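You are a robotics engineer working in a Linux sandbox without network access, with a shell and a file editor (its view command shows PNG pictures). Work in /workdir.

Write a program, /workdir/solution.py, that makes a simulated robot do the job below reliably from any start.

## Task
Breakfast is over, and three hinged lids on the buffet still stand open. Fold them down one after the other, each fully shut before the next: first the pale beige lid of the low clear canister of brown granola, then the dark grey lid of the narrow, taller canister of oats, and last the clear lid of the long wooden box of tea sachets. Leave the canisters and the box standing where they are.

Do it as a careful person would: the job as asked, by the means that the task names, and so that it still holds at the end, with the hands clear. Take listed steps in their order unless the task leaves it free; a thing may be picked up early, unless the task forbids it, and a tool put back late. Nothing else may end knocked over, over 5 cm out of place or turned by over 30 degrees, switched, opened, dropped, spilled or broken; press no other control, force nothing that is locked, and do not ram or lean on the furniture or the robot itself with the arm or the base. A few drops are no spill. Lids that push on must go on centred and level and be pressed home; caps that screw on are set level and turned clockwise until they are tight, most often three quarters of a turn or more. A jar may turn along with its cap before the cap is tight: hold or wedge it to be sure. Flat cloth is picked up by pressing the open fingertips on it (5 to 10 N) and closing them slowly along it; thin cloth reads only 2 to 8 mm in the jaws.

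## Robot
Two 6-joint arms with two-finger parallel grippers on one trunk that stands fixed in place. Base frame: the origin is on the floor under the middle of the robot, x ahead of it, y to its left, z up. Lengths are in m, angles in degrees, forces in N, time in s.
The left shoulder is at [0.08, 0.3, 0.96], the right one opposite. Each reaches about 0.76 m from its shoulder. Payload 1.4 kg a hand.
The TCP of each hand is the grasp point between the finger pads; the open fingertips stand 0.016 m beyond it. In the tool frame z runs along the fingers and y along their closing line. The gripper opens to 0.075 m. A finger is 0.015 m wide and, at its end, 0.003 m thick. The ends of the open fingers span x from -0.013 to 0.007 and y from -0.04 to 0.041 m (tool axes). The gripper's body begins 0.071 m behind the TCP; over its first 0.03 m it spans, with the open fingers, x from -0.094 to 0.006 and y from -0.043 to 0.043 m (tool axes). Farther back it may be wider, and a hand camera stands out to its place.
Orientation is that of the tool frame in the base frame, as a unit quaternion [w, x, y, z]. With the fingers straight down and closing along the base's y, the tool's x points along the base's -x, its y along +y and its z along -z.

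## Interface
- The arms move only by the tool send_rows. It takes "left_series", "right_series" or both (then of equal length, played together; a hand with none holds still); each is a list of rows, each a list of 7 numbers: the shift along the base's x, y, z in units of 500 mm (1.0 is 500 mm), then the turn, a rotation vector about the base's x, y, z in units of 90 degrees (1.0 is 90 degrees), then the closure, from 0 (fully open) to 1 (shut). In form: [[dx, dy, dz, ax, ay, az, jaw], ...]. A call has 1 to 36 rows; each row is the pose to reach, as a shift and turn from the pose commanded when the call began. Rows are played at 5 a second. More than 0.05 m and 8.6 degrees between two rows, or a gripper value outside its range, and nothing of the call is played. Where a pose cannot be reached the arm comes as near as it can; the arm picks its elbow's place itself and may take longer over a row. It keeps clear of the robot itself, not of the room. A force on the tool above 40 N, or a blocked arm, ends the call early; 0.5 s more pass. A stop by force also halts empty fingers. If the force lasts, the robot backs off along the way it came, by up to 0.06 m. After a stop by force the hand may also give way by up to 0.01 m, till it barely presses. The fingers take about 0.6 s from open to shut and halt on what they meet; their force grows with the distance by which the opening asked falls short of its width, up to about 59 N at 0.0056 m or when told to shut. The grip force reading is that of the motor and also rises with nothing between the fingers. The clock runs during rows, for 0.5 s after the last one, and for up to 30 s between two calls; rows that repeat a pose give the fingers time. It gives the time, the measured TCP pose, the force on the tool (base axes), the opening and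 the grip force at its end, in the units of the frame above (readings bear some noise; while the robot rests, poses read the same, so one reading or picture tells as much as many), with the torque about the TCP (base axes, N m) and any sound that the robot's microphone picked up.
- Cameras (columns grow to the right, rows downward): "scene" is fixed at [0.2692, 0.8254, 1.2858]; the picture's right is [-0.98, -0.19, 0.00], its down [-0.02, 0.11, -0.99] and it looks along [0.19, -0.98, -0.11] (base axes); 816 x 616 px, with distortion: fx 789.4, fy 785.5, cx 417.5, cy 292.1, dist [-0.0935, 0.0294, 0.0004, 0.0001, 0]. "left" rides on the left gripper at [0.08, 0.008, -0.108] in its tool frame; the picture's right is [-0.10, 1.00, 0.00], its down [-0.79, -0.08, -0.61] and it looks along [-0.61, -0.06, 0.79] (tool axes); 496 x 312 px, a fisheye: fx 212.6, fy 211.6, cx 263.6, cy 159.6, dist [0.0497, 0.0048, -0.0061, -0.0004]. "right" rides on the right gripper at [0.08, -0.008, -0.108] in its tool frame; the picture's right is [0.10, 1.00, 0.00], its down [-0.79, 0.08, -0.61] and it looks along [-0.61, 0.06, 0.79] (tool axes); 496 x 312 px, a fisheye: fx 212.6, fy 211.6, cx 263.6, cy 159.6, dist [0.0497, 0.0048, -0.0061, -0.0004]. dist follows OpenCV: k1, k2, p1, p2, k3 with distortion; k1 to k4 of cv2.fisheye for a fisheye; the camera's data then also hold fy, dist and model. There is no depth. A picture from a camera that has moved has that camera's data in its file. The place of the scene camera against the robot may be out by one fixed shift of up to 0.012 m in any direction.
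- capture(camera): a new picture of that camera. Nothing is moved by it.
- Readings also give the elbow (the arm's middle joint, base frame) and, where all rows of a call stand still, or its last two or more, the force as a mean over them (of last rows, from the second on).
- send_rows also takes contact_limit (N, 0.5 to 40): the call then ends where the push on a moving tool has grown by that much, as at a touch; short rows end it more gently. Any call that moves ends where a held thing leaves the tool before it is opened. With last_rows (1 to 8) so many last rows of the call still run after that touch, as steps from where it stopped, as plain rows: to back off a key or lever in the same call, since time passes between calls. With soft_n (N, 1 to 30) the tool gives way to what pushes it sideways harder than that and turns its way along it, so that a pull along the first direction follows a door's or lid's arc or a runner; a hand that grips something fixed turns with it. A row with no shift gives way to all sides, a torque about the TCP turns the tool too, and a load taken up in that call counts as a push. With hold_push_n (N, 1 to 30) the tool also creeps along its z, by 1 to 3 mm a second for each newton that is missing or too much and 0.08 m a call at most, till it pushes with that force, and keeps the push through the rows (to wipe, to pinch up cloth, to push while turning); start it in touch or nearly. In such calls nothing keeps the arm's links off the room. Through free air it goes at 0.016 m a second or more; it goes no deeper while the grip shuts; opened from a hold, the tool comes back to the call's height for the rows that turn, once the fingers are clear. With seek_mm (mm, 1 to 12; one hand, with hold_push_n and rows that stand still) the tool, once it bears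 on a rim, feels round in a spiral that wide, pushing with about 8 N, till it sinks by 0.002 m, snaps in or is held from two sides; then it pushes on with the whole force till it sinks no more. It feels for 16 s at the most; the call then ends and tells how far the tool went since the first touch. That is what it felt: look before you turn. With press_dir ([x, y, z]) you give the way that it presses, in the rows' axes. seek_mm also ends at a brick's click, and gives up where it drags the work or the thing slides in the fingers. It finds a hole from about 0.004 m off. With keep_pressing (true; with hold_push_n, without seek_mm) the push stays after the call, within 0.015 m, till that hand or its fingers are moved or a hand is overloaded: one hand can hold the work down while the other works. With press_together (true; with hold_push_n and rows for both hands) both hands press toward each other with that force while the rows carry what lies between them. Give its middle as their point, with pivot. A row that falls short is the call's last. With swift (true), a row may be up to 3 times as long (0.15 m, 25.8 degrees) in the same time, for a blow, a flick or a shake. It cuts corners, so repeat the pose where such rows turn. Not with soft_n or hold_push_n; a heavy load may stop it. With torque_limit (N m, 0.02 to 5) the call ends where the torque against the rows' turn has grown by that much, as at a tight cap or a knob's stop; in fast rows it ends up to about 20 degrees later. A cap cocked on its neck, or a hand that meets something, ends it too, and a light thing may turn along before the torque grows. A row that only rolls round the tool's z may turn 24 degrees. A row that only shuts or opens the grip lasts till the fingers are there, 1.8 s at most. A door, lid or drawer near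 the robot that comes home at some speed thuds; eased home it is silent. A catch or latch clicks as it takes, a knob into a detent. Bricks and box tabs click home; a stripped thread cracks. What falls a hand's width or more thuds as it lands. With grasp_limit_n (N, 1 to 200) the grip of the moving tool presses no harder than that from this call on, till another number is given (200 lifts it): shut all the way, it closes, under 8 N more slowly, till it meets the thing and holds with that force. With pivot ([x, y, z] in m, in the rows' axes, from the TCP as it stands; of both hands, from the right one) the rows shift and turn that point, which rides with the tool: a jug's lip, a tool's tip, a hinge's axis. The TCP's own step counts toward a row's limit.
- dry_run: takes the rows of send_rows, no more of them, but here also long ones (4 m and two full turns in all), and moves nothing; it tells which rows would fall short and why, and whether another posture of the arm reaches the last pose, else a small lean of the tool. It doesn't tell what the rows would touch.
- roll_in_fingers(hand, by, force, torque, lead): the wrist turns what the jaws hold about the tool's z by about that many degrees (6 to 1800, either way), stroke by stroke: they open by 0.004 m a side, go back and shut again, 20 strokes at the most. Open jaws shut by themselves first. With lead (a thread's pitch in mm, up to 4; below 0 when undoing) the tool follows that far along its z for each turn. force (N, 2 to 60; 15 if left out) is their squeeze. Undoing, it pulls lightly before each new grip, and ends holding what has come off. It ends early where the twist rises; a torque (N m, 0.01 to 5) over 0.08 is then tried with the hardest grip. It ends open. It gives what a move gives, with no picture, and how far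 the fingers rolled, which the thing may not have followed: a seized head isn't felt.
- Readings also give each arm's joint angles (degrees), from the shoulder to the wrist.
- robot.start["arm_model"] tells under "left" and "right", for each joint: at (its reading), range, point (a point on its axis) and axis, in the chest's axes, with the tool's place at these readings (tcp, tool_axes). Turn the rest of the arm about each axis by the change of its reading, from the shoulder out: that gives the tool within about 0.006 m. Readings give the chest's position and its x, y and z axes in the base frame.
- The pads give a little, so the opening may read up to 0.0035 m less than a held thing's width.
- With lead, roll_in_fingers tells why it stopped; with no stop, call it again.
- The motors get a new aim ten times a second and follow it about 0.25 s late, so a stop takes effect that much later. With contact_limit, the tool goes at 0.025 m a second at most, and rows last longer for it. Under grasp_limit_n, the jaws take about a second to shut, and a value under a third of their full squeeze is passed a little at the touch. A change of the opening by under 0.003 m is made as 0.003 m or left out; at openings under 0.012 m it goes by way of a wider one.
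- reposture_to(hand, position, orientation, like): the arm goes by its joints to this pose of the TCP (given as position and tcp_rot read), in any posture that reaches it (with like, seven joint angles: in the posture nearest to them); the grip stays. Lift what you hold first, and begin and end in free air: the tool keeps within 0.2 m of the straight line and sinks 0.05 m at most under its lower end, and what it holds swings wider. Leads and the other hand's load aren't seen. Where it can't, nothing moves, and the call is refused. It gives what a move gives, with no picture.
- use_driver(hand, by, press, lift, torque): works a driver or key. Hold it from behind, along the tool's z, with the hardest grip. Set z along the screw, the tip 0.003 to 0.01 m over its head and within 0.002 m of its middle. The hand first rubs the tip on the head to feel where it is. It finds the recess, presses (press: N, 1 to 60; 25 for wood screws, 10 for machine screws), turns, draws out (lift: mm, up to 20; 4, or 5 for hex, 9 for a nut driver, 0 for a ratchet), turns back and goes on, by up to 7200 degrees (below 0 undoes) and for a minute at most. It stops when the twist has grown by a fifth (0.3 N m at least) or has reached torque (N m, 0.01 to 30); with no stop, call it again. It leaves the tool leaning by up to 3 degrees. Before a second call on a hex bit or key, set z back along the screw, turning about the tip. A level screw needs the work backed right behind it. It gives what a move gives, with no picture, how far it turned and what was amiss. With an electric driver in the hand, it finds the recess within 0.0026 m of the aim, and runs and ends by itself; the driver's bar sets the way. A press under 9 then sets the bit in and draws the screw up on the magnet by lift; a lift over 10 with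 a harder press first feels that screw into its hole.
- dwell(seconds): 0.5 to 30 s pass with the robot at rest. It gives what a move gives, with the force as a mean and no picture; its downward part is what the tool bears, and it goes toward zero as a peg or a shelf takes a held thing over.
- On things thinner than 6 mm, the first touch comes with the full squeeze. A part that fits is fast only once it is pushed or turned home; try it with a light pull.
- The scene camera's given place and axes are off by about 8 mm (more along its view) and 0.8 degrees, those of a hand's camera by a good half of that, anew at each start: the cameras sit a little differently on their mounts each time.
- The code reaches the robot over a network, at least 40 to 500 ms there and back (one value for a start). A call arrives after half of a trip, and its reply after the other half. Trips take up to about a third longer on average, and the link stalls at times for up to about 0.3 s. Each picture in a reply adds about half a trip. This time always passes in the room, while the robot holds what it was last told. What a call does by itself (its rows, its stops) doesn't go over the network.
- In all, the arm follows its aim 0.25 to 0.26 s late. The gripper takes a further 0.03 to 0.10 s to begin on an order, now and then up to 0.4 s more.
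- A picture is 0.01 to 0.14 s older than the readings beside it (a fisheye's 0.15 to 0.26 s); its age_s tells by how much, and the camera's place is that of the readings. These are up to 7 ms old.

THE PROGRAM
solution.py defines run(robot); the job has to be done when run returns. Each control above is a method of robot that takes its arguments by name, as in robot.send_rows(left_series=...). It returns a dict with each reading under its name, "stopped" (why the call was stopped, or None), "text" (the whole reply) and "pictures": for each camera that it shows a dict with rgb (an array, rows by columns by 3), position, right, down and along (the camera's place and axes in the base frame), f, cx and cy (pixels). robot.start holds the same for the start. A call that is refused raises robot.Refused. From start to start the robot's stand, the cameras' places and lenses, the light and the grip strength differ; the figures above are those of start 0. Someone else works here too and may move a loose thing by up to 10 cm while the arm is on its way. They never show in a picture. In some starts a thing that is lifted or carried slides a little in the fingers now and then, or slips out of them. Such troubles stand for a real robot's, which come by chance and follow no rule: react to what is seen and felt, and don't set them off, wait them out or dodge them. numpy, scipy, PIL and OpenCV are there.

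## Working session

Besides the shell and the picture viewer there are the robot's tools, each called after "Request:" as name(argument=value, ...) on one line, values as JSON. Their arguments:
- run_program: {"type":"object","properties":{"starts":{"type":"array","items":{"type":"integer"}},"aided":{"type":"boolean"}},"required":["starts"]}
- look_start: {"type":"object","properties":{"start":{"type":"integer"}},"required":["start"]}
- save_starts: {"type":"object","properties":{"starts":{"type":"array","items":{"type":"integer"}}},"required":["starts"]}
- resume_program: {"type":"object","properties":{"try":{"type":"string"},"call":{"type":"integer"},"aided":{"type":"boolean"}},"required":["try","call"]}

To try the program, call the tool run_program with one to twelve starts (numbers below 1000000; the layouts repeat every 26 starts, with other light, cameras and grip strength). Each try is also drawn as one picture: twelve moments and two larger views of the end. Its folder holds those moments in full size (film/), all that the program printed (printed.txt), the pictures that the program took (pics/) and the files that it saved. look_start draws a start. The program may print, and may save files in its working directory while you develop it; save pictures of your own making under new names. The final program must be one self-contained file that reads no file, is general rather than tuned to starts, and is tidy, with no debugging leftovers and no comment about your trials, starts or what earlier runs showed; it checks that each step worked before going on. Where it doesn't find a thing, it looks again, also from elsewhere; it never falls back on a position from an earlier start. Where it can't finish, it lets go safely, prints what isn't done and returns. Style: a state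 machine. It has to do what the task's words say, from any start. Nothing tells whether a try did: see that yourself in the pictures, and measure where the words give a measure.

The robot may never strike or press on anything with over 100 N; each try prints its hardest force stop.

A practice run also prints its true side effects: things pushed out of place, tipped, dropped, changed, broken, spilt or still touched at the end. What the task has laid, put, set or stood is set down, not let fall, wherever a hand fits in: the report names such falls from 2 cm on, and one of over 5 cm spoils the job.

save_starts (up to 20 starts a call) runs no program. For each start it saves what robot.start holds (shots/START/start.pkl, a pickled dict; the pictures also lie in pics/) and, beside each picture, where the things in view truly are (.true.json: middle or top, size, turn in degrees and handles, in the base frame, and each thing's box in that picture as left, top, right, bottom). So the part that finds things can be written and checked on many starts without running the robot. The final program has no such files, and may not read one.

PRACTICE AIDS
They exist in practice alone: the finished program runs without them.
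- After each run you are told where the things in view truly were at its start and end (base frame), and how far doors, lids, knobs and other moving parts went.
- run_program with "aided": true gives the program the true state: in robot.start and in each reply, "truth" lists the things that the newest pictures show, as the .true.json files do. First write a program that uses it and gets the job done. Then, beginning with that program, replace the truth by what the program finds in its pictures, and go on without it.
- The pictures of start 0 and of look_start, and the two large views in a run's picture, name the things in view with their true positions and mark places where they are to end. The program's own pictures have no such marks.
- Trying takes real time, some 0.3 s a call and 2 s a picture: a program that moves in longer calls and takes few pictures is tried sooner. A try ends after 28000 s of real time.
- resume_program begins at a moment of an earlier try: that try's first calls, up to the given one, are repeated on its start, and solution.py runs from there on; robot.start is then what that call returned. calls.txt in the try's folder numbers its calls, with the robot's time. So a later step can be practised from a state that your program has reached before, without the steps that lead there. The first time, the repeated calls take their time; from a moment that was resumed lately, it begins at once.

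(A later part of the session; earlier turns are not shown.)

```bash
cd /workdir && cp final_v2.py solution.py && ls runs/031_start7806 && cut -c1-330 runs/031_start7806/out.txt | tail -52
```

```text
calls.txt
film
film.png
log.pkl
out.txt
pics
printed.txt
solution.py
    lean [2.  0.2 0. ] slack [-0.  2. -1.]
     search 0.93 [ 0.709  0.171  0.98  -2.435 63.08 ] shift [-14.  15.  12.]
tapproach
    l t 109.5 cmd [0.614 0.284 1.126] tilt 68 err [ 2. -2. -6.] tip [0.628 0.283 1.106] F [7.25, -0.86, 3.51] None [] 
    lean [0.6 1.  0. ] slack [ 0. -0. -3.]
     track 0.71 [ 0.706  0.173  0.982 -2.963 63.08 ] shift [-3.  3.  1.]
     track 0.71 [ 0.707  0.173  0.982 -2.983 63.08 ] shift [-3.  3.  1.]
tfold
    l t 115.0 cmd [0.702 0.287 1.129] tilt 68 err [ 0. -2.  2.] tip [0.714 0.286 1.118] F [-7.59, -0.42, -3.78] None [] 
    l t 120.3 cmd [0.642 0.284 1.001] tilt 40 err [1. 1. 4.] tip [0.648 0.287 0.987] F [8.91, 0.0, 4.97] None [] 
tcheck
    l t 122.1 cmd [0.602 0.285 1.069] tilt 44 err [-0.  1. -4.] tip [0.608 0.288 1.048] F [3.44, -0.2, 0.97] None [] 
    lean [1.6 0.6 0. ] slack [-0.  1. -2.]
     track 0.87 [ 0.714  0.167  0.975 -2.546 78.479] shift [ 4. -3. -5.]
     track 1.00 [ 0.709  0.172  0.98  -2.413  2.373] shift [-0.  2. -1.]
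tpress
    l t 128.7 cmd [0.657 0.286 1.098] tilt 56 err [-1.  0. -0.] tip [0.665 0.287 1.081] F [-7.95, 0.08, -4.22] None [] 
    l t 134.0 cmd [0.643 0.286 1.011] tilt 42 err [-0.  0. -6.] tip [0.648 0.288 0.987] F [11.9, -0.49, 4.02] None [] 
    l t 136.2 cmd [0.633 0.287 0.998] tilt 44 err [ 4. -0.  7.] tip [0.643 0.287 0.987] F [8.21, -0.4, 4.16] None [] 
    l t 138.9 cmd [0.629 0.287 0.998] tilt 44 err [ 7. -1.  7.] tip [0.642 0.287 0.987] F [8.08, -0.22, 4.4] None [] 
    l t 140.6 cmd [0.622 0.286 0.975] tilt 40 err [14. -1. 29.] tip [0.642 0.287 0.985] F [1.64, 0.24, 4.66] None [] 
    l t 142.1 cmd [0.614 0.286 0.96 ] tilt 37 err [22. -1. 42.] tip [0.643 0.287 0.985] F [-4.69, -0.06, 3.55] None [] 
    l t 143.6 cmd [0.606 0.287 0.946] tilt 34 err [29. -0. 55.] tip [0.641 0.287 0.984] F [-2.55, 0.54, 5.57] None [] 
    l t 145.2 cmd [0.597 0.287 0.933] tilt 31 err [37. -0. 68.] tip [0.64  0.288 0.983] F [-0.62, 0.04, 8.78] None [] 
    l t 146.7 cmd [0.588 0.287 0.92 ] tilt 28 err [48. -0. 79.] tip [0.642 0.288 0.981] F [2.9, 0.04, 11.83] None [] 
    l t 148.2 cmd [0.578 0.287 0.908] tilt 25 err [57. -1. 90.] tip [0.642 0.288 0.98 ] F [-0.43, 0.2, 12.56] None [] 
    l t 149.7 cmd [0.569 0.287 0.897] tilt 22 err [ 66.  -1. 101.] tip [0.641 0.288 0.979] F [-2.08, 0.05, 13.65] None [] 
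    l t 151.3 cmd [0.558 0.288 0.886] tilt 19 err [ 77.  -0. 111.] tip [0.641 0.288 0.979] F [-2.54, -0.34, 14.61] None [] 
    l t 152.8 cmd [0.548 0.288 0.875] tilt 16 err [ 86.  -0. 118.] tip [0.64  0.289 0.976] F [1.47, -0.07, 17.92] None [] 
    l t 154.3 cmd [0.537 0.288 0.866] tilt 13 err [ 96.  -0. 127.] tip [0.639 0.289 0.975] F [-0.9, 0.21, 18.62] None [] 
    l t 155.8 cmd [0.526 0.289 0.857] tilt 10 err [106.  -0. 135.] tip [0.638 0.289 0.974] F [-0.39, -0.02, 20.6] None [] 
    l t 156.9 cmd [0.515 0.289 0.848] tilt 7 err [127.  -0. 157.] tip [0.649 0.29  0.987] F None stopped in row 2 (left hand): the force on the tool passed its limit at 40 N (the readings are from after the stop); the commanded pose is now the measured one ['heard: click'] 
SETBACK a move ended early (stopped in row 2 (left hand): the force on the tool passed its limit at 40 N (the readings are from after the stop); the commanded pose is now the measured one)
trecover
    l t 158.7 cmd [0.62  0.288 1.075] tilt 47 err [-10.   1. -17.] tip [0.616 0.291 1.04 ] F [-3.64, 0.25, -2.69] None [] 
    l t 160.0 cmd [0.62  0.288 1.075] tilt 47 err [-1. -1. -5.] tip [0.625 0.289 1.052] F [1.46, 0.37, -0.44] None [] 
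tinspect
    l t 162.1 cmd [0.51  0.248 1.151] tilt 41 err [ 3.  0. -5.] tip [0.518 0.249 1.127] F [3.5, -0.03, 1.32] None [] 
    lean [2.  0.4 0. ] slack [-0.  2. -2.]
     search 0.80 [  0.718   0.17    0.971  -3.236 119.028] shift [ 9. -2. -9.]
     search 0.91 [ 0.711  0.167  0.978 -2.62  -0.043] shift [ 2. -5. -2.]
     track 0.79 [  0.716   0.169   0.973  -3.023 121.874] shift [ 6. -3. -6.]
     track 0.91 [ 0.71   0.167  0.978 -2.584  0.046] shift [ 1. -5. -1.]
tcheck
    l t 171.7 cmd [0.603 0.283 1.068] tilt 44 err [-2. -4.  1.] tip [0.608 0.28  1.051] F [-0.82, -0.72, -0.87] None [] 
    lean [1.8 0.7 0. ] slack [-0.  1. -2.]
     track 0.83 [ 0.714  0.169  0.975 -2.971 99.678] shift [ 3.  2. -4.]
     track 1.03 [ 0.71   0.175  0.979 -2.733 -0.331] shift [0. 7. 0.]
twithdraw
    l t 178.4 cmd [0.28 0.23 1.22] tilt 52 err [ 1. -1. -0.] tip [0.288 0.227 1.202] F [1.2, 1.5, 2.4] None [] 
The lid of the tea box is shut.
SUM RA FI 128 IN 119 AP 80 80 FO CH 44 78 PR CH 32 86 WI FI 84 IN 87 AP 66 66 FO CH 34 91 PR CH 28 90 WI FI 67 IN 93 AP 71 71 FO CH 87 100 PR !a move ended early (stopped in row 2 (left hand): the force on the too RE IN 80 91 79 91 CH 83 103 WI
```

```bash
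cd /workdir && md5sum solution.py final_v2.py && ls runs | grep -E "start130(0|1|2)" | head
```

```text
9600fd3ba7b099ba9acc9fbc7409c7c7  solution.py
9600fd3ba7b099ba9acc9fbc7409c7c7  final_v2.py
```

Request:
run_program(starts=[13001,13003,13004,13006,13009,13010,13012,13013,13016,13019,13022,13025])

```text
start 13001: the program ran to its end; ended at 152 s after 65 calls; force stops 0; side effects: none; picture: runs/032_start13001/film.png
truly, at the start (base frame, m): granola canister lid middle [0.595, 0.08, 1.051], turned to 95.0 degrees (shut 0.0, open 150.0); oats canister lid middle [0.625, -0.06, 1.165], turned to 70.0 degrees (shut 0.0, open 150.0); tea box lid middle [0.742, 0.075, 1.022], turned to 65.0 degrees (shut 0.0, open 100.0); napkin wad middle [0.484, -0.194, 0.983], turned -90.0 degrees; napkin holder middle [0.484, -0.168, 0.97], turned -90.0 degrees; napkin wad middle [0.484, -0.177, 0.98], turned -90.0 degrees; napkin wad middle [0.484, -0.159, 0.977], turned -90.0 degrees; napkin wad middle [0.484, -0.142, 0.974], turned -90.0 degrees; pineapple slice middle [0.559, 0.356, 0.913], turned -93.0 degrees; pineapple slice middle [0.564, 0.346, 0.932], turned 95.0 degrees; pineapple slice middle [0.553, 0.446, 0.951], turned -89.0 degrees; pineapple slice middle [0.555, 0.457, 0.913], turned -88.0 degrees; granola canister middle [0.51, 0.08, 0.938], turned -90.0 degrees; serving board middle [0.603, -0.359, 0.92], turned -90.0 degrees; pineapple slice middle [0.56, 0.458, 0.932], turned -85.0 degrees; pineapple slice middle [0.613, 0.345, 0.913], turned -92.0 degrees
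truly, at the end (base frame, m): granola canister lid middle [0.508, 0.08, 0.981], turned to -0.0 degrees (shut 0.0, open 150.0); oats canister lid middle [0.578, -0.06, 1.107], turned to -0.0 degrees (shut 0.0, open 150.0); tea box lid middle [0.714, 0.075, 0.98], turned to -0.0 degrees (shut 0.0, open 100.0); napkin wad middle [0.484, -0.194, 0.983], turned -90.0 degrees; napkin wad middle [0.484, -0.177, 0.98], turned -90.0 degrees; napkin wad middle [0.484, -0.159, 0.977], turned -90.0 degrees; napkin wad middle [0.484, -0.142, 0.974], turned -90.0 degrees; napkin holder middle [0.484, -0.168, 0.97], turned -90.0 degrees; granola canister middle [0.51, 0.08, 0.938], turned -90.0 degrees; oats canister middle [0.58, -0.06, 1.001], turned -90.0 degrees; pineapple slice middle [0.564, 0.346, 0.932], turned 95.0 degrees; sugar sachet middle [0.629, -0.149, 0.972], turned -89.0 degrees; sugar sachet middle [0.629, -0.149, 0.967], turned -90.0 degrees; pineapple slice middle [0.559, 0.356, 0.913], turned -93.0 degrees; pineapple slice middle [0.553, 0.446, 0.951], turned -89.0 degrees; pineapple slice middle [0.611, 0.343, 0.951], turned -90.0 degrees
truly, parts that move: granola canister lid turns from 0 (shut) to 150 (open) degrees: 95 at the start, -0 to 95 on the way, -0 at the end; oats canister lid turns from 0 (shut) to 150 (open) degrees: 70 at the start, -0 to 70 on the way, -0 at the end; tea box lid turns from 0 (shut) to 100 (open) degrees: 65 at the start, -0 to 65 on the way, -0 at the end
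The lid of the granola canister is shut.
The lid of the oats canister is shut.
The lid of the tea box is shut.

start 13003: the program ran to its end; ended at 166 s after 70 calls; force stops 0; side effects: none; picture: runs/032_start13003/film.png
truly, at the start (base frame, m): granola canister lid middle [0.545, 0.18, 1.051], turned to 95.0 degrees (shut 0.0, open 150.0); oats canister lid middle [0.575, 0.04, 1.165], turned to 70.0 degrees (shut 0.0, open 150.0); tea box lid middle [0.692, 0.175, 1.022], turned to 65.0 degrees (shut 0.0, open 100.0); granola canister middle [0.46, 0.18, 0.938], turned -90.0 degrees; cheese slice middle [0.397, -0.493, 0.915], turned -38.0 degrees; cheese slice middle [0.399, -0.491, 0.924], turned 40.0 degrees; cheese slice middle [0.41, -0.496, 0.912], turned -64.0 degrees; cheese slice middle [0.411, -0.5, 0.921], turned 14.0 degrees; cheese slice middle [0.399, -0.511, 0.927], turned 66.0 degrees; cheese slice middle [0.401, -0.513, 0.918], turned -12.0 degrees; cheese slice middle [0.403, -0.513, 0.909], turned -90.0 degrees; cheese platter middle [0.458, -0.496, 0.908], turned -90.0 degrees; serving board middle [0.553, -0.259, 0.92], turned -90.0 degrees; pineapple slice middle [0.509, 0.456, 0.913], turned -93.0 degrees; pineapple slice middle [0.514, 0.446, 0.932], turned 95.0 degrees; cream cheese tub middle [0.518, -0.436, 0.943], turned -75.0 degrees
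truly, at the end (base frame, m): granola canister lid middle [0.458, 0.18, 0.981], turned to -0.0 degrees (shut 0.0, open 150.0); oats canister lid middle [0.528, 0.04, 1.107], turned to -0.0 degrees (shut 0.0, open 150.0); tea box lid middle [0.664, 0.175, 0.98], turned to -0.0 degrees (shut 0.0, open 100.0); napkin wad middle [0.434, -0.094, 0.983], turned -90.0 degrees; napkin wad middle [0.434, -0.077, 0.98], turned -90.0 degrees; napkin wad middle [0.434, -0.059, 0.977], turned -90.0 degrees; napkin wad middle [0.434, -0.042, 0.974], turned -90.0 degrees; granola canister middle [0.46, 0.18, 0.938], turned -90.0 degrees; napkin holder middle [0.434, -0.068, 0.97], turned -90.0 degrees; oats canister middle [0.53, 0.04, 1.001], turned -90.0 degrees; cream cheese tub lid middle [0.518, -0.436, 0.981], turned -75.0 degrees; serving board middle [0.553, -0.259, 0.92], turned -90.0 degrees; cheese slice middle [0.399, -0.491, 0.924], turned 40.0 degrees; cheese slice middle [0.397, -0.493, 0.915], turned -38.0 degrees; cheese slice middle [0.411, -0.5, 0.921], turned 14.0 degrees; cheese slice middle [0.399, -0.511, 0.927], turned 66.0 degrees
truly, parts that move: granola canister lid turns from 0 (shut) to 150 (open) degrees: 95 at the start, -0 to 95 on the way, -0 at the end; oats canister lid turns from 0 (shut) to 150 (open) degrees: 70 at the start, 0 to 70 on the way, -0 at the end; tea box lid turns from 0 (shut) to 100 (open) degrees: 65 at the start, -0 to 65 on the way, -0 at the end
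The lid of the granola canister is shut.
The lid of the oats canister is shut.
The lid of the tea box is shut.

start 13004: the program ran to its end; ended at 164 s after 63 calls; force stops 0; side effects: none; picture: runs/032_start13004/film.png
truly, at the start (base frame, m): granola canister lid middle [0.595, 0.08, 1.051], turned to 95.0 degrees (shut 0.0, open 150.0); oats canister lid middle [0.625, -0.06, 1.165], turned to 70.0 degrees (shut 0.0, open 150.0); tea box lid middle [0.742, 0.075, 1.022], turned to 65.0 degrees (shut 0.0, open 100.0); napkin wad middle [0.484, -0.194, 0.983], turned -90.0 degrees; napkin holder middle [0.484, -0.168, 0.97], turned -90.0 degrees; napkin wad middle [0.484, -0.177, 0.98], turned -90.0 degrees; napkin wad middle [0.484, -0.159, 0.977], turned -90.0 degrees; napkin wad middle [0.484, -0.142, 0.974], turned -90.0 degrees; pineapple slice middle [0.559, 0.356, 0.913], turned -93.0 degrees; pineapple slice middle [0.564, 0.346, 0.932], turned 95.0 degrees; pineapple slice middle [0.553, 0.446, 0.951], turned -89.0 degrees; pineapple slice middle [0.555, 0.457, 0.913], turned -88.0 degrees; granola canister middle [0.51, 0.08, 0.938], turned -90.0 degrees; serving board middle [0.603, -0.359, 0.92], turned -90.0 degrees; pineapple slice middle [0.56, 0.458, 0.932], turned -85.0 degrees; pineapple slice middle [0.613, 0.345, 0.913], turned -92.0 degrees
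truly, at the end (base frame, m): granola canister lid middle [0.508, 0.08, 0.981], turned to -0.0 degrees (shut 0.0, open 150.0); oats canister lid middle [0.578, -0.06, 1.107], turned to -0.0 degrees (shut 0.0, open 150.0); tea box lid middle [0.714, 0.075, 0.98], turned to -0.0 degrees (shut 0.0, open 100.0); napkin wad middle [0.484, -0.194, 0.983], turned -90.0 degrees; napkin wad middle [0.484, -0.177, 0.98], turned -90.0 degrees; napkin wad middle [0.484, -0.159, 0.977], turned -90.0 degrees; napkin wad middle [0.484, -0.142, 0.974], turned -90.0 degrees; napkin holder middle [0.484, -0.168, 0.97], turned -90.0 degrees; granola canister middle [0.51, 0.08, 0.938], turned -90.0 degrees; oats canister middle [0.58, -0.06, 1.001], turned -90.0 degrees; pineapple slice middle [0.564, 0.346, 0.932], turned 95.0 degrees; sugar sachet middle [0.629, -0.149, 0.972], turned -89.0 degrees; sugar sachet middle [0.629, -0.149, 0.967], turned -90.0 degrees; sugar sachet middle [0.629, -0.149, 0.962], turned -89.0 degrees; sugar sachet middle [0.629, -0.149, 0.957], turned -89.0 degrees
truly, parts that move: granola canister lid turns from 0 (shut) to 150 (open) degrees: 95 at the start, -0 to 95 on the way, -0 at the end; oats canister lid turns from 0 (shut) to 150 (open) degrees: 70 at the start, -0 to 70 on the way, -0 at the end; tea box lid turns from 0 (shut) to 100 (open) degrees: 65 at the start, -0 to 65 on the way, -0 at the end
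The lid of the granola canister is shut.
The lid of the oats canister is shut.
The lid of the tea box is shut.

start 13006: the program ran to its end; ended at 166 s after 66 calls; force stops 0; side effects: none; picture: runs/032_start13006/film.png
truly, at the start (base frame, m): granola canister lid middle [0.545, 0.18, 1.051], turned to 95.0 degrees (shut 0.0, open 150.0); oats canister lid middle [0.575, 0.04, 1.165], turned to 70.0 degrees (shut 0.0, open 150.0); tea box lid middle [0.692, 0.175, 1.022], turned to 65.0 degrees (shut 0.0, open 100.0); granola canister middle [0.46, 0.18, 0.938], turned -90.0 degrees; cheese slice middle [0.397, -0.493, 0.915], turned -38.0 degrees; cheese slice middle [0.399, -0.491, 0.924], turned 40.0 degrees; cheese slice middle [0.41, -0.496, 0.912], turned -64.0 degrees; cheese slice middle [0.411, -0.5, 0.921], turned 14.0 degrees; cheese slice middle [0.399, -0.511, 0.927], turned 66.0 degrees; cheese slice middle [0.401, -0.513, 0.918], turned -12.0 degrees; cheese slice middle [0.403, -0.513, 0.909], turned -90.0 degrees; cheese platter middle [0.458, -0.496, 0.908], turned -90.0 degrees; serving board middle [0.553, -0.259, 0.92], turned -90.0 degrees; pineapple slice middle [0.509, 0.456, 0.913], turned -93.0 degrees; pineapple slice middle [0.514, 0.446, 0.932], turned 95.0 degrees; cream cheese tub middle [0.518, -0.436, 0.943], turned -75.0 degrees
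truly, at the end (base frame, m): granola canister lid middle [0.458, 0.18, 0.981], turned to -0.0 degrees (shut 0.0, open 150.0); oats canister lid middle [0.528, 0.04, 1.107], turned to -0.0 degrees (shut 0.0, open 150.0); tea box lid middle [0.664, 0.175, 0.98], turned to -0.0 degrees (shut 0.0, open 100.0); napkin wad middle [0.434, -0.094, 0.983], turned -90.0 degrees; napkin wad middle [0.434, -0.077, 0.98], turned -90.0 degrees; napkin wad middle [0.434, -0.059, 0.977], turned -90.0 degrees; granola canister middle [0.46, 0.18, 0.938], turned -90.0 degrees; napkin wad middle [0.434, -0.042, 0.974], turned -90.0 degrees; napkin holder middle [0.434, -0.068, 0.97], turned -90.0 degrees; oats canister middle [0.53, 0.04, 1.001], turned -90.0 degrees; cream cheese tub lid middle [0.518, -0.436, 0.981], turned -75.0 degrees; serving board middle [0.553, -0.259, 0.92], turned -90.0 degrees; cheese slice middle [0.399, -0.491, 0.924], turned 40.0 degrees; pineapple slice middle [0.514, 0.446, 0.932], turned 95.0 degrees; cheese slice middle [0.397, -0.493, 0.915], turned -38.0 degrees; cheese slice middle [0.399, -0.511, 0.927], turned 66.0 degrees
truly, parts that move: granola canister lid turns from 0 (shut) to 150 (open) degrees: 95 at the start, -0 to 95 on the way, -0 at the end; oats canister lid turns from 0 (shut) to 150 (open) degrees: 70 at the start, -0 to 70 on the way, -0 at the end; tea box lid turns from 0 (shut) to 100 (open) degrees: 65 at the start, -0 to 65 on the way, -0 at the end
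The lid of the granola canister is shut.
The lid of the oats canister is shut.
The lid of the tea box is shut.

start 13009: the program ran to its end; ended at 149 s after 66 calls; force stops 0; side effects: none; picture: runs/032_start13009/film.png
truly, at the start (base frame, m): granola canister lid middle [0.545, 0.18, 1.051], turned to 95.0 degrees (shut 0.0, open 150.0); oats canister lid middle [0.575, 0.04, 1.165], turned to 70.0 degrees (shut 0.0, open 150.0); tea box lid middle [0.692, 0.175, 1.022], turned to 65.0 degrees (shut 0.0, open 100.0); granola canister middle [0.46, 0.18, 0.938], turned -90.0 degrees; cheese slice middle [0.397, -0.493, 0.915], turned -38.0 degrees; cheese slice middle [0.399, -0.491, 0.924], turned 40.0 degrees; cheese slice middle [0.41, -0.496, 0.912], turned -64.0 degrees; cheese slice middle [0.411, -0.5, 0.921], turned 14.0 degrees; cheese slice middle [0.399, -0.511, 0.927], turned 66.0 degrees; cheese slice middle [0.401, -0.513, 0.918], turned -12.0 degrees; cheese slice middle [0.403, -0.513, 0.909], turned -90.0 degrees; cheese platter middle [0.458, -0.496, 0.908], turned -90.0 degrees; serving board middle [0.553, -0.259, 0.92], turned -90.0 degrees; cream cheese tub middle [0.518, -0.436, 0.943], turned -75.0 degrees; pineapple slice middle [0.509, 0.456, 0.913], turned -93.0 degrees; pineapple slice middle [0.514, 0.446, 0.932], turned 95.0 degrees
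truly, at the end (base frame, m): granola canister lid middle [0.458, 0.18, 0.981], turned to -0.0 degrees (shut 0.0, open 150.0); oats canister lid middle [0.528, 0.04, 1.107], turned to -0.0 degrees (shut 0.0, open 150.0); tea box lid middle [0.664, 0.175, 0.98], turned to -0.0 degrees (shut 0.0, open 100.0); napkin wad middle [0.434, -0.094, 0.983], turned -90.0 degrees; napkin wad middle [0.434, -0.077, 0.98], turned -90.0 degrees; napkin wad middle [0.434, -0.059, 0.977], turned -90.0 degrees; napkin wad middle [0.434, -0.042, 0.974], turned -90.0 degrees; granola canister middle [0.46, 0.18, 0.938], turned -90.0 degrees; napkin holder middle [0.434, -0.068, 0.97], turned -90.0 degrees; oats canister middle [0.53, 0.04, 1.001], turned -90.0 degrees; cream cheese tub lid middle [0.518, -0.436, 0.981], turned -75.0 degrees; serving board middle [0.553, -0.259, 0.92], turned -90.0 degrees; cheese slice middle [0.399, -0.491, 0.924], turned 40.0 degrees; cheese slice middle [0.399, -0.511, 0.927], turned 66.0 degrees; cheese slice middle [0.411, -0.5, 0.921], turned 14.0 degrees; cream cheese tub middle [0.518, -0.436, 0.943], turned -75.0 degrees
truly, parts that move: granola canister lid turns from 0 (shut) to 150 (open) degrees: 95 at the start, -0 to 95 on the way, -0 at the end; oats canister lid turns from 0 (shut) to 150 (open) degrees: 70 at the start, -0 to 70 on the way, -0 at the end; tea box lid turns from 0 (shut) to 100 (open) degrees: 65 at the start, -0 to 65 on the way, -0 at the end
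The lid of the granola canister is shut.
The lid of the oats canister is shut.
The lid of the tea box is shut.

start 13010: the program ran to its end; ended at 154 s after 66 calls; force stops 0; side effects: none; picture: runs/032_start13010/film.png
truly, at the start (base frame, m): granola canister lid middle [0.595, 0.08, 1.051], turned to 95.0 degrees (shut 0.0, open 150.0); oats canister lid middle [0.625, -0.06, 1.165], turned to 70.0 degrees (shut 0.0, open 150.0); tea box lid middle [0.742, 0.075, 1.022], turned to 65.0 degrees (shut 0.0, open 100.0); napkin wad middle [0.484, -0.194, 0.983], turned -90.0 degrees; napkin holder middle [0.484, -0.168, 0.97], turned -90.0 degrees; napkin wad middle [0.484, -0.177, 0.98], turned -90.0 degrees; napkin wad middle [0.484, -0.159, 0.977], turned -90.0 degrees; napkin wad middle [0.484, -0.142, 0.974], turned -90.0 degrees; pineapple slice middle [0.559, 0.356, 0.913], turned -93.0 degrees; pineapple slice middle [0.564, 0.346, 0.932], turned 95.0 degrees; pineapple slice middle [0.553, 0.446, 0.951], turned -89.0 degrees; pineapple slice middle [0.555, 0.457, 0.913], turned -88.0 degrees; granola canister middle [0.51, 0.08, 0.938], turned -90.0 degrees; pineapple slice middle [0.56, 0.458, 0.932], turned -85.0 degrees; serving board middle [0.603, -0.359, 0.92], turned -90.0 degrees; pineapple slice middle [0.613, 0.345, 0.913], turned -92.0 degrees
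truly, at the end (base frame, m): granola canister lid middle [0.508, 0.08, 0.981], turned to -0.0 degrees (shut 0.0, open 150.0); oats canister lid middle [0.577, -0.06, 1.107], turned to -0.0 degrees (shut 0.0, open 150.0); tea box lid middle [0.714, 0.075, 0.98], turned to -0.0 degrees (shut 0.0, open 100.0); napkin wad middle [0.484, -0.194, 0.983], turned -90.0 degrees; napkin wad middle [0.484, -0.177, 0.98], turned -90.0 degrees; napkin wad middle [0.484, -0.159, 0.977], turned -90.0 degrees; napkin wad middle [0.484, -0.142, 0.974], turned -90.0 degrees; napkin holder middle [0.484, -0.168, 0.97], turned -90.0 degrees; granola canister middle [0.51, 0.08, 0.938], turned -90.0 degrees; oats canister middle [0.58, -0.06, 1.001], turned -90.0 degrees; pineapple slice middle [0.564, 0.346, 0.932], turned 95.0 degrees; pineapple slice middle [0.559, 0.356, 0.913], turned -93.0 degrees; sugar sachet middle [0.629, -0.149, 0.972], turned -89.0 degrees; pineapple slice middle [0.553, 0.446, 0.951], turned -89.0 degrees; pineapple slice middle [0.611, 0.343, 0.951], turned -90.0 degrees; sugar sachet middle [0.629, -0.149, 0.967], turned -90.0 degrees
truly, parts that move: granola canister lid turns from 0 (shut) to 150 (open) degrees: 95 at the start, 0 to 95 on the way, -0 at the end; oats canister lid turns from 0 (shut) to 150 (open) degrees: 70 at the start, -0 to 70 on the way, -0 at the end; tea box lid turns from 0 (shut) to 100 (open) degrees: 65 at the start, 0 to 65 on the way, -0 at the end
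The lid of the granola canister is shut.
The lid of the oats canister is shut.
The lid of the tea box is shut.

start 13012: the program ran to its end; ended at 151 s after 66 calls; force stops 0; side effects: none; picture: runs/032_start13012/film.png
truly, at the start (base frame, m): granola canister lid middle [0.545, 0.18, 1.051], turned to 95.0 degrees (shut 0.0, open 150.0); oats canister lid middle [0.575, 0.04, 1.165], turned to 70.0 degrees (shut 0.0, open 150.0); tea box lid middle [0.692, 0.175, 1.022], turned to 65.0 degrees (shut 0.0, open 100.0); granola canister middle [0.46, 0.18, 0.938], turned -90.0 degrees; cheese slice middle [0.397, -0.493, 0.915], turned -38.0 degrees; cheese slice middle [0.399, -0.491, 0.924], turned 40.0 degrees; cheese slice middle [0.41, -0.496, 0.912], turned -64.0 degrees; cheese slice middle [0.411, -0.5, 0.921], turned 14.0 degrees; cheese slice middle [0.399, -0.511, 0.927], turned 66.0 degrees; cheese slice middle [0.401, -0.513, 0.918], turned -12.0 degrees; cheese slice middle [0.403, -0.513, 0.909], turned -90.0 degrees; cheese platter middle [0.458, -0.496, 0.908], turned -90.0 degrees; serving board middle [0.553, -0.259, 0.92], turned -90.0 degrees; cream cheese tub middle [0.518, -0.436, 0.943], turned -75.0 degrees; napkin wad middle [0.434, -0.094, 0.983], turned -90.0 degrees; pineapple slice middle [0.514, 0.446, 0.932], turned 95.0 degrees
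truly, at the end (base frame, m): granola canister lid middle [0.458, 0.18, 0.981], turned to -0.0 degrees (shut 0.0, open 150.0); oats canister lid middle [0.528, 0.04, 1.107], turned to -0.0 degrees (shut 0.0, open 150.0); tea box lid middle [0.664, 0.175, 0.98], turned to -0.0 degrees (shut 0.0, open 100.0); napkin wad middle [0.434, -0.094, 0.983], turned -90.0 degrees; napkin wad middle [0.434, -0.077, 0.98], turned -90.0 degrees; napkin wad middle [0.434, -0.059, 0.977], turned -90.0 degrees; napkin wad middle [0.434, -0.042, 0.974], turned -90.0 degrees; napkin holder middle [0.434, -0.068, 0.97], turned -90.0 degrees; granola canister middle [0.46, 0.18, 0.938], turned -90.0 degrees; oats canister middle [0.53, 0.04, 1.001], turned -90.0 degrees; cream cheese tub lid middle [0.518, -0.436, 0.981], turned -75.0 degrees; serving board middle [0.553, -0.259, 0.92], turned -90.0 degrees; cheese slice middle [0.399, -0.491, 0.924], turned 40.0 degrees; cheese slice middle [0.397, -0.493, 0.915], turned -38.0 degrees; cheese slice middle [0.399, -0.511, 0.927], turned 66.0 degrees; cheese slice middle [0.411, -0.5, 0.921], turned 14.0 degrees
truly, parts that move: granola canister lid turns from 0 (shut) to 150 (open) degrees: 95 at the start, 0 to 95 on the way, -0 at the end; oats canister lid turns from 0 (shut) to 150 (open) degrees: 70 at the start, 0 to 70 on the way, -0 at the end; tea box lid turns from 0 (shut) to 100 (open) degrees: 65 at the start, -0 to 65 on the way, -0 at the end
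The lid of the granola canister is shut.
The lid of the oats canister is shut.
The lid of the tea box is shut.

start 13013: the program ran to its end; ended at 172 s after 66 calls; force stops 0; side effects: none; picture: runs/032_start13013/film.png
truly, at the start (base frame, m): granola canister lid middle [0.595, 0.08, 1.051], turned to 95.0 degrees (shut 0.0, open 150.0); oats canister lid middle [0.625, -0.06, 1.165], turned to 70.0 degrees (shut 0.0, open 150.0); tea box lid middle [0.742, 0.075, 1.022], turned to 65.0 degrees (shut 0.0, open 100.0); napkin wad middle [0.484, -0.194, 0.983], turned -90.0 degrees; napkin holder middle [0.484, -0.168, 0.97], turned -90.0 degrees; napkin wad middle [0.484, -0.177, 0.98], turned -90.0 degrees; napkin wad middle [0.484, -0.159, 0.977], turned -90.0 degrees; napkin wad middle [0.484, -0.142, 0.974], turned -90.0 degrees; pineapple slice middle [0.559, 0.356, 0.913], turned -93.0 degrees; pineapple slice middle [0.564, 0.346, 0.932], turned 95.0 degrees; pineapple slice middle [0.553, 0.446, 0.951], turned -89.0 degrees; pineapple slice middle [0.555, 0.457, 0.913], turned -88.0 degrees; granola canister middle [0.51, 0.08, 0.938], turned -90.0 degrees; serving board middle [0.603, -0.359, 0.92], turned -90.0 degrees; pineapple slice middle [0.56, 0.458, 0.932], turned -85.0 degrees; pineapple slice middle [0.613, 0.345, 0.913], turned -92.0 degrees
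truly, at the end (base frame, m): granola canister lid middle [0.508, 0.08, 0.981], turned to -0.0 degrees (shut 0.0, open 150.0); oats canister lid middle [0.578, -0.06, 1.107], turned to -0.0 degrees (shut 0.0, open 150.0); tea box lid middle [0.714, 0.075, 0.98], turned to -0.0 degrees (shut 0.0, open 100.0); napkin wad middle [0.484, -0.194, 0.983], turned -90.0 degrees; napkin wad middle [0.484, -0.177, 0.98], turned -90.0 degrees; napkin wad middle [0.484, -0.159, 0.977], turned -90.0 degrees; napkin wad middle [0.484, -0.142, 0.974], turned -90.0 degrees; napkin holder middle [0.484, -0.168, 0.97], turned -90.0 degrees; granola canister middle [0.51, 0.08, 0.938], turned -90.0 degrees; oats canister middle [0.58, -0.06, 1.001], turned -90.0 degrees; pineapple slice middle [0.564, 0.346, 0.932], turned 95.0 degrees; sugar sachet middle [0.629, -0.149, 0.972], turned -89.0 degrees; sugar sachet middle [0.629, -0.149, 0.967], turned -90.0 degrees; sugar sachet middle [0.629, -0.149, 0.962], turned -89.0 degrees; pineapple slice middle [0.559, 0.356, 0.913], turned -93.0 degrees; sugar sachet middle [0.629, -0.149, 0.957], turned -89.0 degrees
truly, parts that move: granola canister lid turns from 0 (shut) to 150 (open) degrees: 95 at the start, -0 to 95 on the way, -0 at the end; oats canister lid turns from 0 (shut) to 150 (open) degrees: 70 at the start, -0 to 70 on the way, -0 at the end; tea box lid turns from 0 (shut) to 100 (open) degrees: 65 at the start, -0 to 65 on the way, -0 at the end
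The lid of the granola canister is shut.
The lid of the oats canister is shut.
The lid of the tea box is shut.

start 13016: the program ran to its end; ended at 171 s after 71 calls; force stops 0; side effects: none; picture: runs/032_start13016/film.png
truly, at the start (base frame, m): granola canister lid middle [0.545, 0.13, 1.051], turned to 95.0 degrees (shut 0.0, open 150.0); oats canister lid middle [0.575, -0.01, 1.165], turned to 70.0 degrees (shut 0.0, open 150.0); tea box lid middle [0.692, 0.125, 1.022], turned to 65.0 degrees (shut 0.0, open 100.0); napkin wad middle [0.434, -0.144, 0.983], turned -90.0 degrees; napkin holder middle [0.434, -0.118, 0.97], turned -90.0 degrees; granola canister middle [0.46, 0.13, 0.938], turned -90.0 degrees; pineapple slice middle [0.509, 0.406, 0.913], turned -93.0 degrees; napkin wad middle [0.434, -0.127, 0.98], turned -90.0 degrees; pineapple slice middle [0.514, 0.396, 0.932], turned 95.0 degrees; napkin wad middle [0.434, -0.109, 0.977], turned -90.0 degrees; serving board middle [0.553, -0.309, 0.92], turned -90.0 degrees; napkin wad middle [0.434, -0.092, 0.974], turned -90.0 degrees; cheese slice middle [0.399, -0.541, 0.924], turned 40.0 degrees; cheese slice middle [0.397, -0.543, 0.915], turned -38.0 degrees; cheese slice middle [0.41, -0.546, 0.912], turned -64.0 degrees; cheese slice middle [0.411, -0.55, 0.921], turned 14.0 degrees
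truly, at the end (base frame, m): granola canister lid middle [0.458, 0.13, 0.981], turned to -0.0 degrees (shut 0.0, open 150.0); oats canister lid middle [0.528, -0.01, 1.107], turned to -0.0 degrees (shut 0.0, open 150.0); tea box lid middle [0.664, 0.125, 0.98], turned to -0.0 degrees (shut 0.0, open 100.0); napkin wad middle [0.434, -0.144, 0.983], turned -90.0 degrees; napkin wad middle [0.434, -0.127, 0.98], turned -90.0 degrees; napkin wad middle [0.434, -0.109, 0.977], turned -90.0 degrees; napkin wad middle [0.434, -0.092, 0.974], turned -90.0 degrees; napkin holder middle [0.434, -0.118, 0.97], turned -90.0 degrees; granola canister middle [0.46, 0.13, 0.938], turned -90.0 degrees; pineapple slice middle [0.514, 0.396, 0.932], turned 95.0 degrees; oats canister middle [0.53, -0.01, 1.001], turned -90.0 degrees; serving board middle [0.553, -0.309, 0.92], turned -90.0 degrees; sugar sachet middle [0.579, -0.099, 0.972], turned -89.0 degrees; sugar sachet middle [0.579, -0.099, 0.967], turned -90.0 degrees; pineapple slice middle [0.561, 0.393, 0.951], turned -90.0 degrees; sugar sachet middle [0.579, -0.099, 0.962], turned -89.0 degrees
truly, parts that move: granola canister lid turns from 0 (shut) to 150 (open) degrees: 95 at the start, -0 to 95 on the way, -0 at the end; oats canister lid turns from 0 (shut) to 150 (open) degrees: 70 at the start, -0 to 70 on the way, -0 at the end; tea box lid turns from 0 (shut) to 100 (open) degrees: 65 at the start, -0 to 65 on the way, -0 at the end
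The lid of the granola canister is shut.
The lid of the oats canister is shut.
The lid of the tea box is shut.

start 13019: the program ran to its end; ended at 143 s after 63 calls; force stops 0; side effects: none; picture: runs/032_start13019/film.png
truly, at the start (base frame, m): granola canister lid middle [0.545, 0.13, 1.051], turned to 95.0 degrees (shut 0.0, open 150.0); oats canister lid middle [0.575, -0.01, 1.165], turned to 70.0 degrees (shut 0.0, open 150.0); tea box lid middle [0.692, 0.125, 1.022], turned to 65.0 degrees (shut 0.0, open 100.0); napkin wad middle [0.434, -0.144, 0.983], turned -90.0 degrees; napkin holder middle [0.434, -0.118, 0.97], turned -90.0 degrees; granola canister middle [0.46, 0.13, 0.938], turned -90.0 degrees; pineapple slice middle [0.509, 0.406, 0.913], turned -93.0 degrees; pineapple slice middle [0.514, 0.396, 0.932], turned 95.0 degrees; napkin wad middle [0.434, -0.127, 0.98], turned -90.0 degrees; napkin wad middle [0.434, -0.109, 0.977], turned -90.0 degrees; serving board middle [0.553, -0.309, 0.92], turned -90.0 degrees; napkin wad middle [0.434, -0.092, 0.974], turned -90.0 degrees; cheese slice middle [0.399, -0.541, 0.924], turned 40.0 degrees; cheese slice middle [0.397, -0.543, 0.915], turned -38.0 degrees; cheese slice middle [0.41, -0.546, 0.912], turned -64.0 degrees; cheese slice middle [0.411, -0.55, 0.921], turned 14.0 degrees
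truly, at the end (base frame, m): granola canister lid middle [0.458, 0.13, 0.981], turned to -0.0 degrees (shut 0.0, open 150.0); oats canister lid middle [0.528, -0.01, 1.107], turned to -0.0 degrees (shut 0.0, open 150.0); tea box lid middle [0.664, 0.125, 0.98], turned to -0.0 degrees (shut 0.0, open 100.0); napkin wad middle [0.434, -0.144, 0.983], turned -90.0 degrees; napkin wad middle [0.434, -0.127, 0.98], turned -90.0 degrees; napkin wad middle [0.434, -0.109, 0.977], turned -90.0 degrees; napkin wad middle [0.434, -0.092, 0.974], turned -90.0 degrees; napkin holder middle [0.434, -0.118, 0.97], turned -90.0 degrees; granola canister middle [0.46, 0.13, 0.938], turned -90.0 degrees; pineapple slice middle [0.514, 0.396, 0.932], turned 95.0 degrees; oats canister middle [0.53, -0.01, 1.001], turned -90.0 degrees; sugar sachet middle [0.579, -0.099, 0.972], turned -89.0 degrees; serving board middle [0.553, -0.309, 0.92], turned -90.0 degrees; sugar sachet middle [0.579, -0.099, 0.967], turned -90.0 degrees; pineapple slice middle [0.561, 0.393, 0.951], turned -90.0 degrees; pineapple slice middle [0.509, 0.406, 0.913], turned -93.0 degrees
truly, parts that move: granola canister lid turns from 0 (shut) to 150 (open) degrees: 95 at the start, 0 to 95 on the way, -0 at the end; oats canister lid turns from 0 (shut) to 150 (open) degrees: 70 at the start, -0 to 70 on the way, -0 at the end; tea box lid turns from 0 (shut) to 100 (open) degrees: 65 at the start, -0 to 65 on the way, -0 at the end
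The lid of the granola canister is shut.
The lid of the oats canister is shut.
The lid of the tea box is shut.

start 13022: the program ran to its end; ended at 161 s after 67 calls; force stops 0; side effects: none; picture: runs/032_start13022/film.png
truly, at the start (base frame, m): granola canister lid middle [0.545, 0.13, 1.051], turned to 95.0 degrees (shut 0.0, open 150.0); oats canister lid middle [0.575, -0.01, 1.165], turned to 70.0 degrees (shut 0.0, open 150.0); tea box lid middle [0.692, 0.125, 1.022], turned to 65.0 degrees (shut 0.0, open 100.0); napkin wad middle [0.434, -0.144, 0.983], turned -90.0 degrees; granola canister middle [0.46, 0.13, 0.938], turned -90.0 degrees; napkin holder middle [0.434, -0.118, 0.97], turned -90.0 degrees; pineapple slice middle [0.509, 0.406, 0.913], turned -93.0 degrees; napkin wad middle [0.434, -0.127, 0.98], turned -90.0 degrees; pineapple slice middle [0.514, 0.396, 0.932], turned 95.0 degrees; napkin wad middle [0.434, -0.109, 0.977], turned -90.0 degrees; serving board middle [0.553, -0.309, 0.92], turned -90.0 degrees; napkin wad middle [0.434, -0.092, 0.974], turned -90.0 degrees; cheese slice middle [0.399, -0.541, 0.924], turned 40.0 degrees; cheese slice middle [0.397, -0.543, 0.915], turned -38.0 degrees; cheese slice middle [0.41, -0.546, 0.912], turned -64.0 degrees; cheese slice middle [0.411, -0.55, 0.921], turned 14.0 degrees
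truly, at the end (base frame, m): granola canister lid middle [0.458, 0.13, 0.981], turned to -0.0 degrees (shut 0.0, open 150.0); oats canister lid middle [0.527, -0.01, 1.107], turned to -0.0 degrees (shut 0.0, open 150.0); tea box lid middle [0.664, 0.125, 0.98], turned to -0.0 degrees (shut 0.0, open 100.0); napkin wad middle [0.434, -0.144, 0.983], turned -90.0 degrees; napkin wad middle [0.434, -0.127, 0.98], turned -90.0 degrees; napkin wad middle [0.434, -0.109, 0.977], turned -90.0 degrees; napkin wad middle [0.434, -0.092, 0.974], turned -90.0 degrees; granola canister middle [0.46, 0.13, 0.938], turned -90.0 degrees; napkin holder middle [0.434, -0.118, 0.97], turned -90.0 degrees; pineapple slice middle [0.514, 0.396, 0.932], turned 95.0 degrees; oats canister middle [0.53, -0.01, 1.001], turned -90.0 degrees; pineapple slice middle [0.509, 0.406, 0.913], turned -93.0 degrees; pineapple slice middle [0.561, 0.393, 0.951], turned -90.0 degrees; serving board middle [0.553, -0.309, 0.92], turned -90.0 degrees; sugar sachet middle [0.579, -0.099, 0.972], turned -89.0 degrees; pineapple slice middle [0.568, 0.394, 0.932], turned 98.0 degrees
truly, parts that move: granola canister lid turns from 0 (shut) to 150 (open) degrees: 95 at the start, -0 to 95 on the way, -0 at the end; oats canister lid turns from 0 (shut) to 150 (open) degrees: 70 at the start, -0 to 70 on the way, -0 at the end; tea box lid turns from 0 (shut) to 100 (open) degrees: 65 at the start, -0 to 65 on the way, -0 at the end
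The lid of the granola canister is shut.
The lid of the oats canister is shut.
The lid of the tea box is shut.

start 13025: the program ran to its end; ended at 157 s after 67 calls; force stops 0; side effects: none; picture: runs/032_start13025/film.png
truly, at the start (base frame, m): granola canister lid middle [0.545, 0.13, 1.051], turned to 95.0 degrees (shut 0.0, open 150.0); oats canister lid middle [0.575, -0.01, 1.165], turned to 70.0 degrees (shut 0.0, open 150.0); tea box lid middle [0.692, 0.125, 1.022], turned to 65.0 degrees (shut 0.0, open 100.0); napkin wad middle [0.434, -0.144, 0.983], turned -90.0 degrees; granola canister middle [0.46, 0.13, 0.938], turned -90.0 degrees; napkin holder middle [0.434, -0.118, 0.97], turned -90.0 degrees; pineapple slice middle [0.509, 0.406, 0.913], turned -93.0 degrees; pineapple slice middle [0.514, 0.396, 0.932], turned 95.0 degrees; napkin wad middle [0.434, -0.127, 0.98], turned -90.0 degrees; napkin wad middle [0.434, -0.109, 0.977], turned -90.0 degrees; serving board middle [0.553, -0.309, 0.92], turned -90.0 degrees; napkin wad middle [0.434, -0.092, 0.974], turned -90.0 degrees; cheese slice middle [0.399, -0.541, 0.924], turned 40.0 degrees; cheese slice middle [0.397, -0.543, 0.915], turned -38.0 degrees; cheese slice middle [0.41, -0.546, 0.912], turned -64.0 degrees; cheese slice middle [0.411, -0.55, 0.921], turned 14.0 degrees
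truly, at the end (base frame, m): granola canister lid middle [0.458, 0.13, 0.981], turned to -0.0 degrees (shut 0.0, open 150.0); oats canister lid middle [0.527, -0.01, 1.107], turned to -0.0 degrees (shut 0.0, open 150.0); tea box lid middle [0.664, 0.125, 0.98], turned to -0.0 degrees (shut 0.0, open 100.0); napkin wad middle [0.434, -0.144, 0.983], turned -90.0 degrees; napkin wad middle [0.434, -0.127, 0.98], turned -90.0 degrees; napkin wad middle [0.434, -0.109, 0.977], turned -90.0 degrees; napkin wad middle [0.434, -0.092, 0.974], turned -90.0 degrees; napkin holder middle [0.434, -0.118, 0.97], turned -90.0 degrees; granola canister middle [0.46, 0.13, 0.938], turned -90.0 degrees; pineapple slice middle [0.514, 0.396, 0.932], turned 95.0 degrees; oats canister middle [0.53, -0.01, 1.001], turned -90.0 degrees; pineapple slice middle [0.509, 0.406, 0.913], turned -93.0 degrees; pineapple slice middle [0.561, 0.393, 0.951], turned -90.0 degrees; sugar sachet middle [0.579, -0.099, 0.972], turned -89.0 degrees; serving board middle [0.553, -0.309, 0.92], turned -90.0 degrees; sugar sachet middle [0.579, -0.099, 0.967], turned -90.0 degrees
truly, parts that move: granola canister lid turns from 0 (shut) to 150 (open) degrees: 95 at the start, -0 to 95 on the way, -0 at the end; oats canister lid turns from 0 (shut) to 150 (open) degrees: 70 at the start, -0 to 70 on the way, -0 at the end; tea box lid turns from 0 (shut) to 100 (open) degrees: 65 at the start, -0 to 65 on the way, -0 at the end
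The lid of the granola canister is shut.
The lid of the oats canister is shut.
The lid of the tea box is shut.
```

View /workdir/runs/032_start13025/film.png

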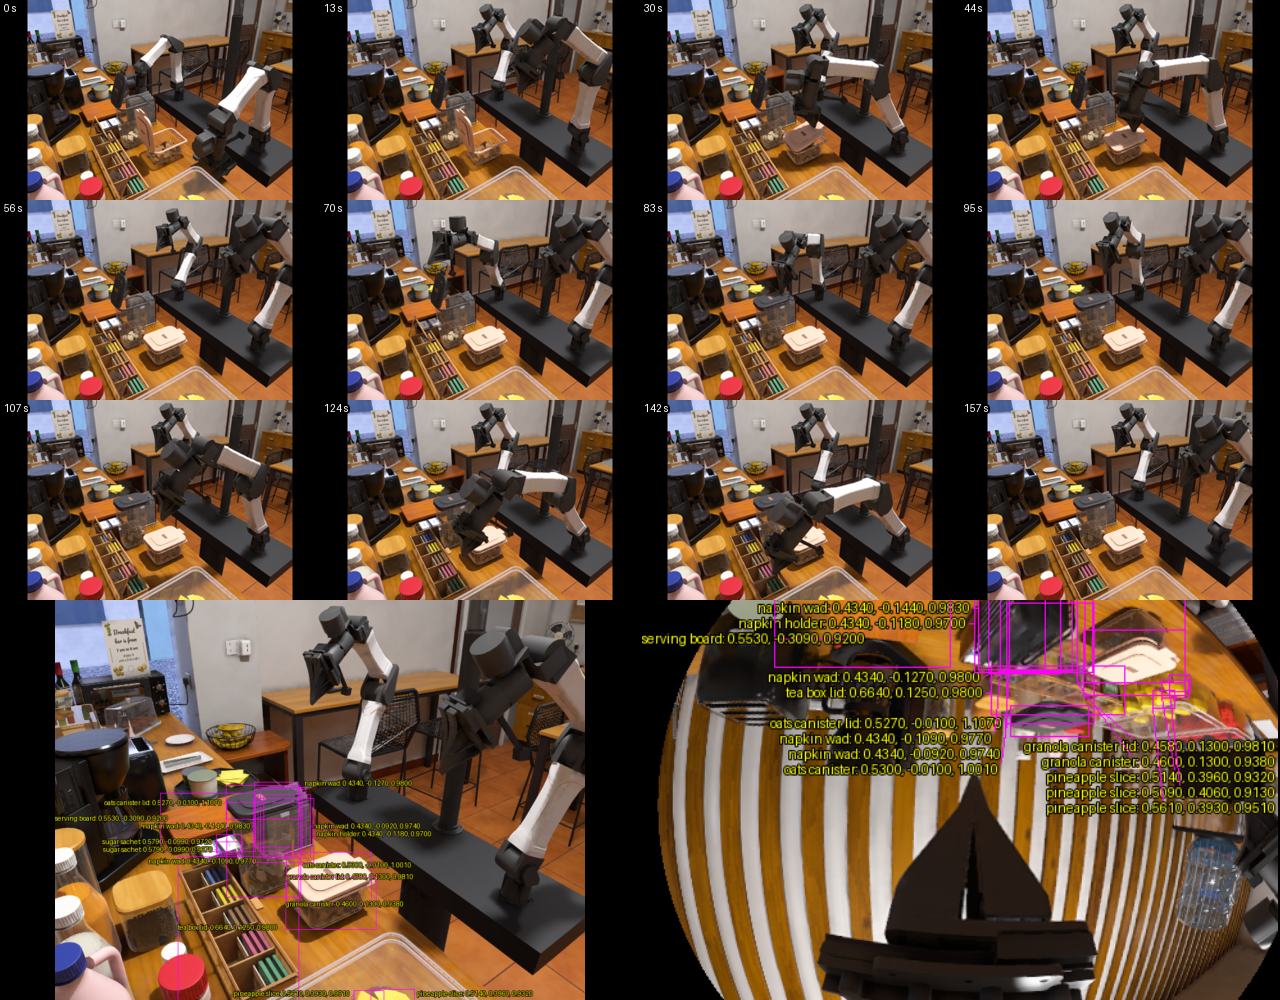

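```bash
cd /workdir && md5sum solution.py final_v2.py runs/032_start13025/solution.py && grep -nE "open\(|pickle|truth|imwrite|np\.load" solution.py; cat runs/032_*/printed.txt | sort | uniq -c
```

```text
9600fd3ba7b099ba9acc9fbc7409c7c7  solution.py
9600fd3ba7b099ba9acc9fbc7409c7c7  final_v2.py
9600fd3ba7b099ba9acc9fbc7409c7c7  runs/032_start13025/solution.py
     12 The lid of the granola canister is shut.
     12 The lid of the oats canister is shut.
     12 The lid of the tea box is shut.
```

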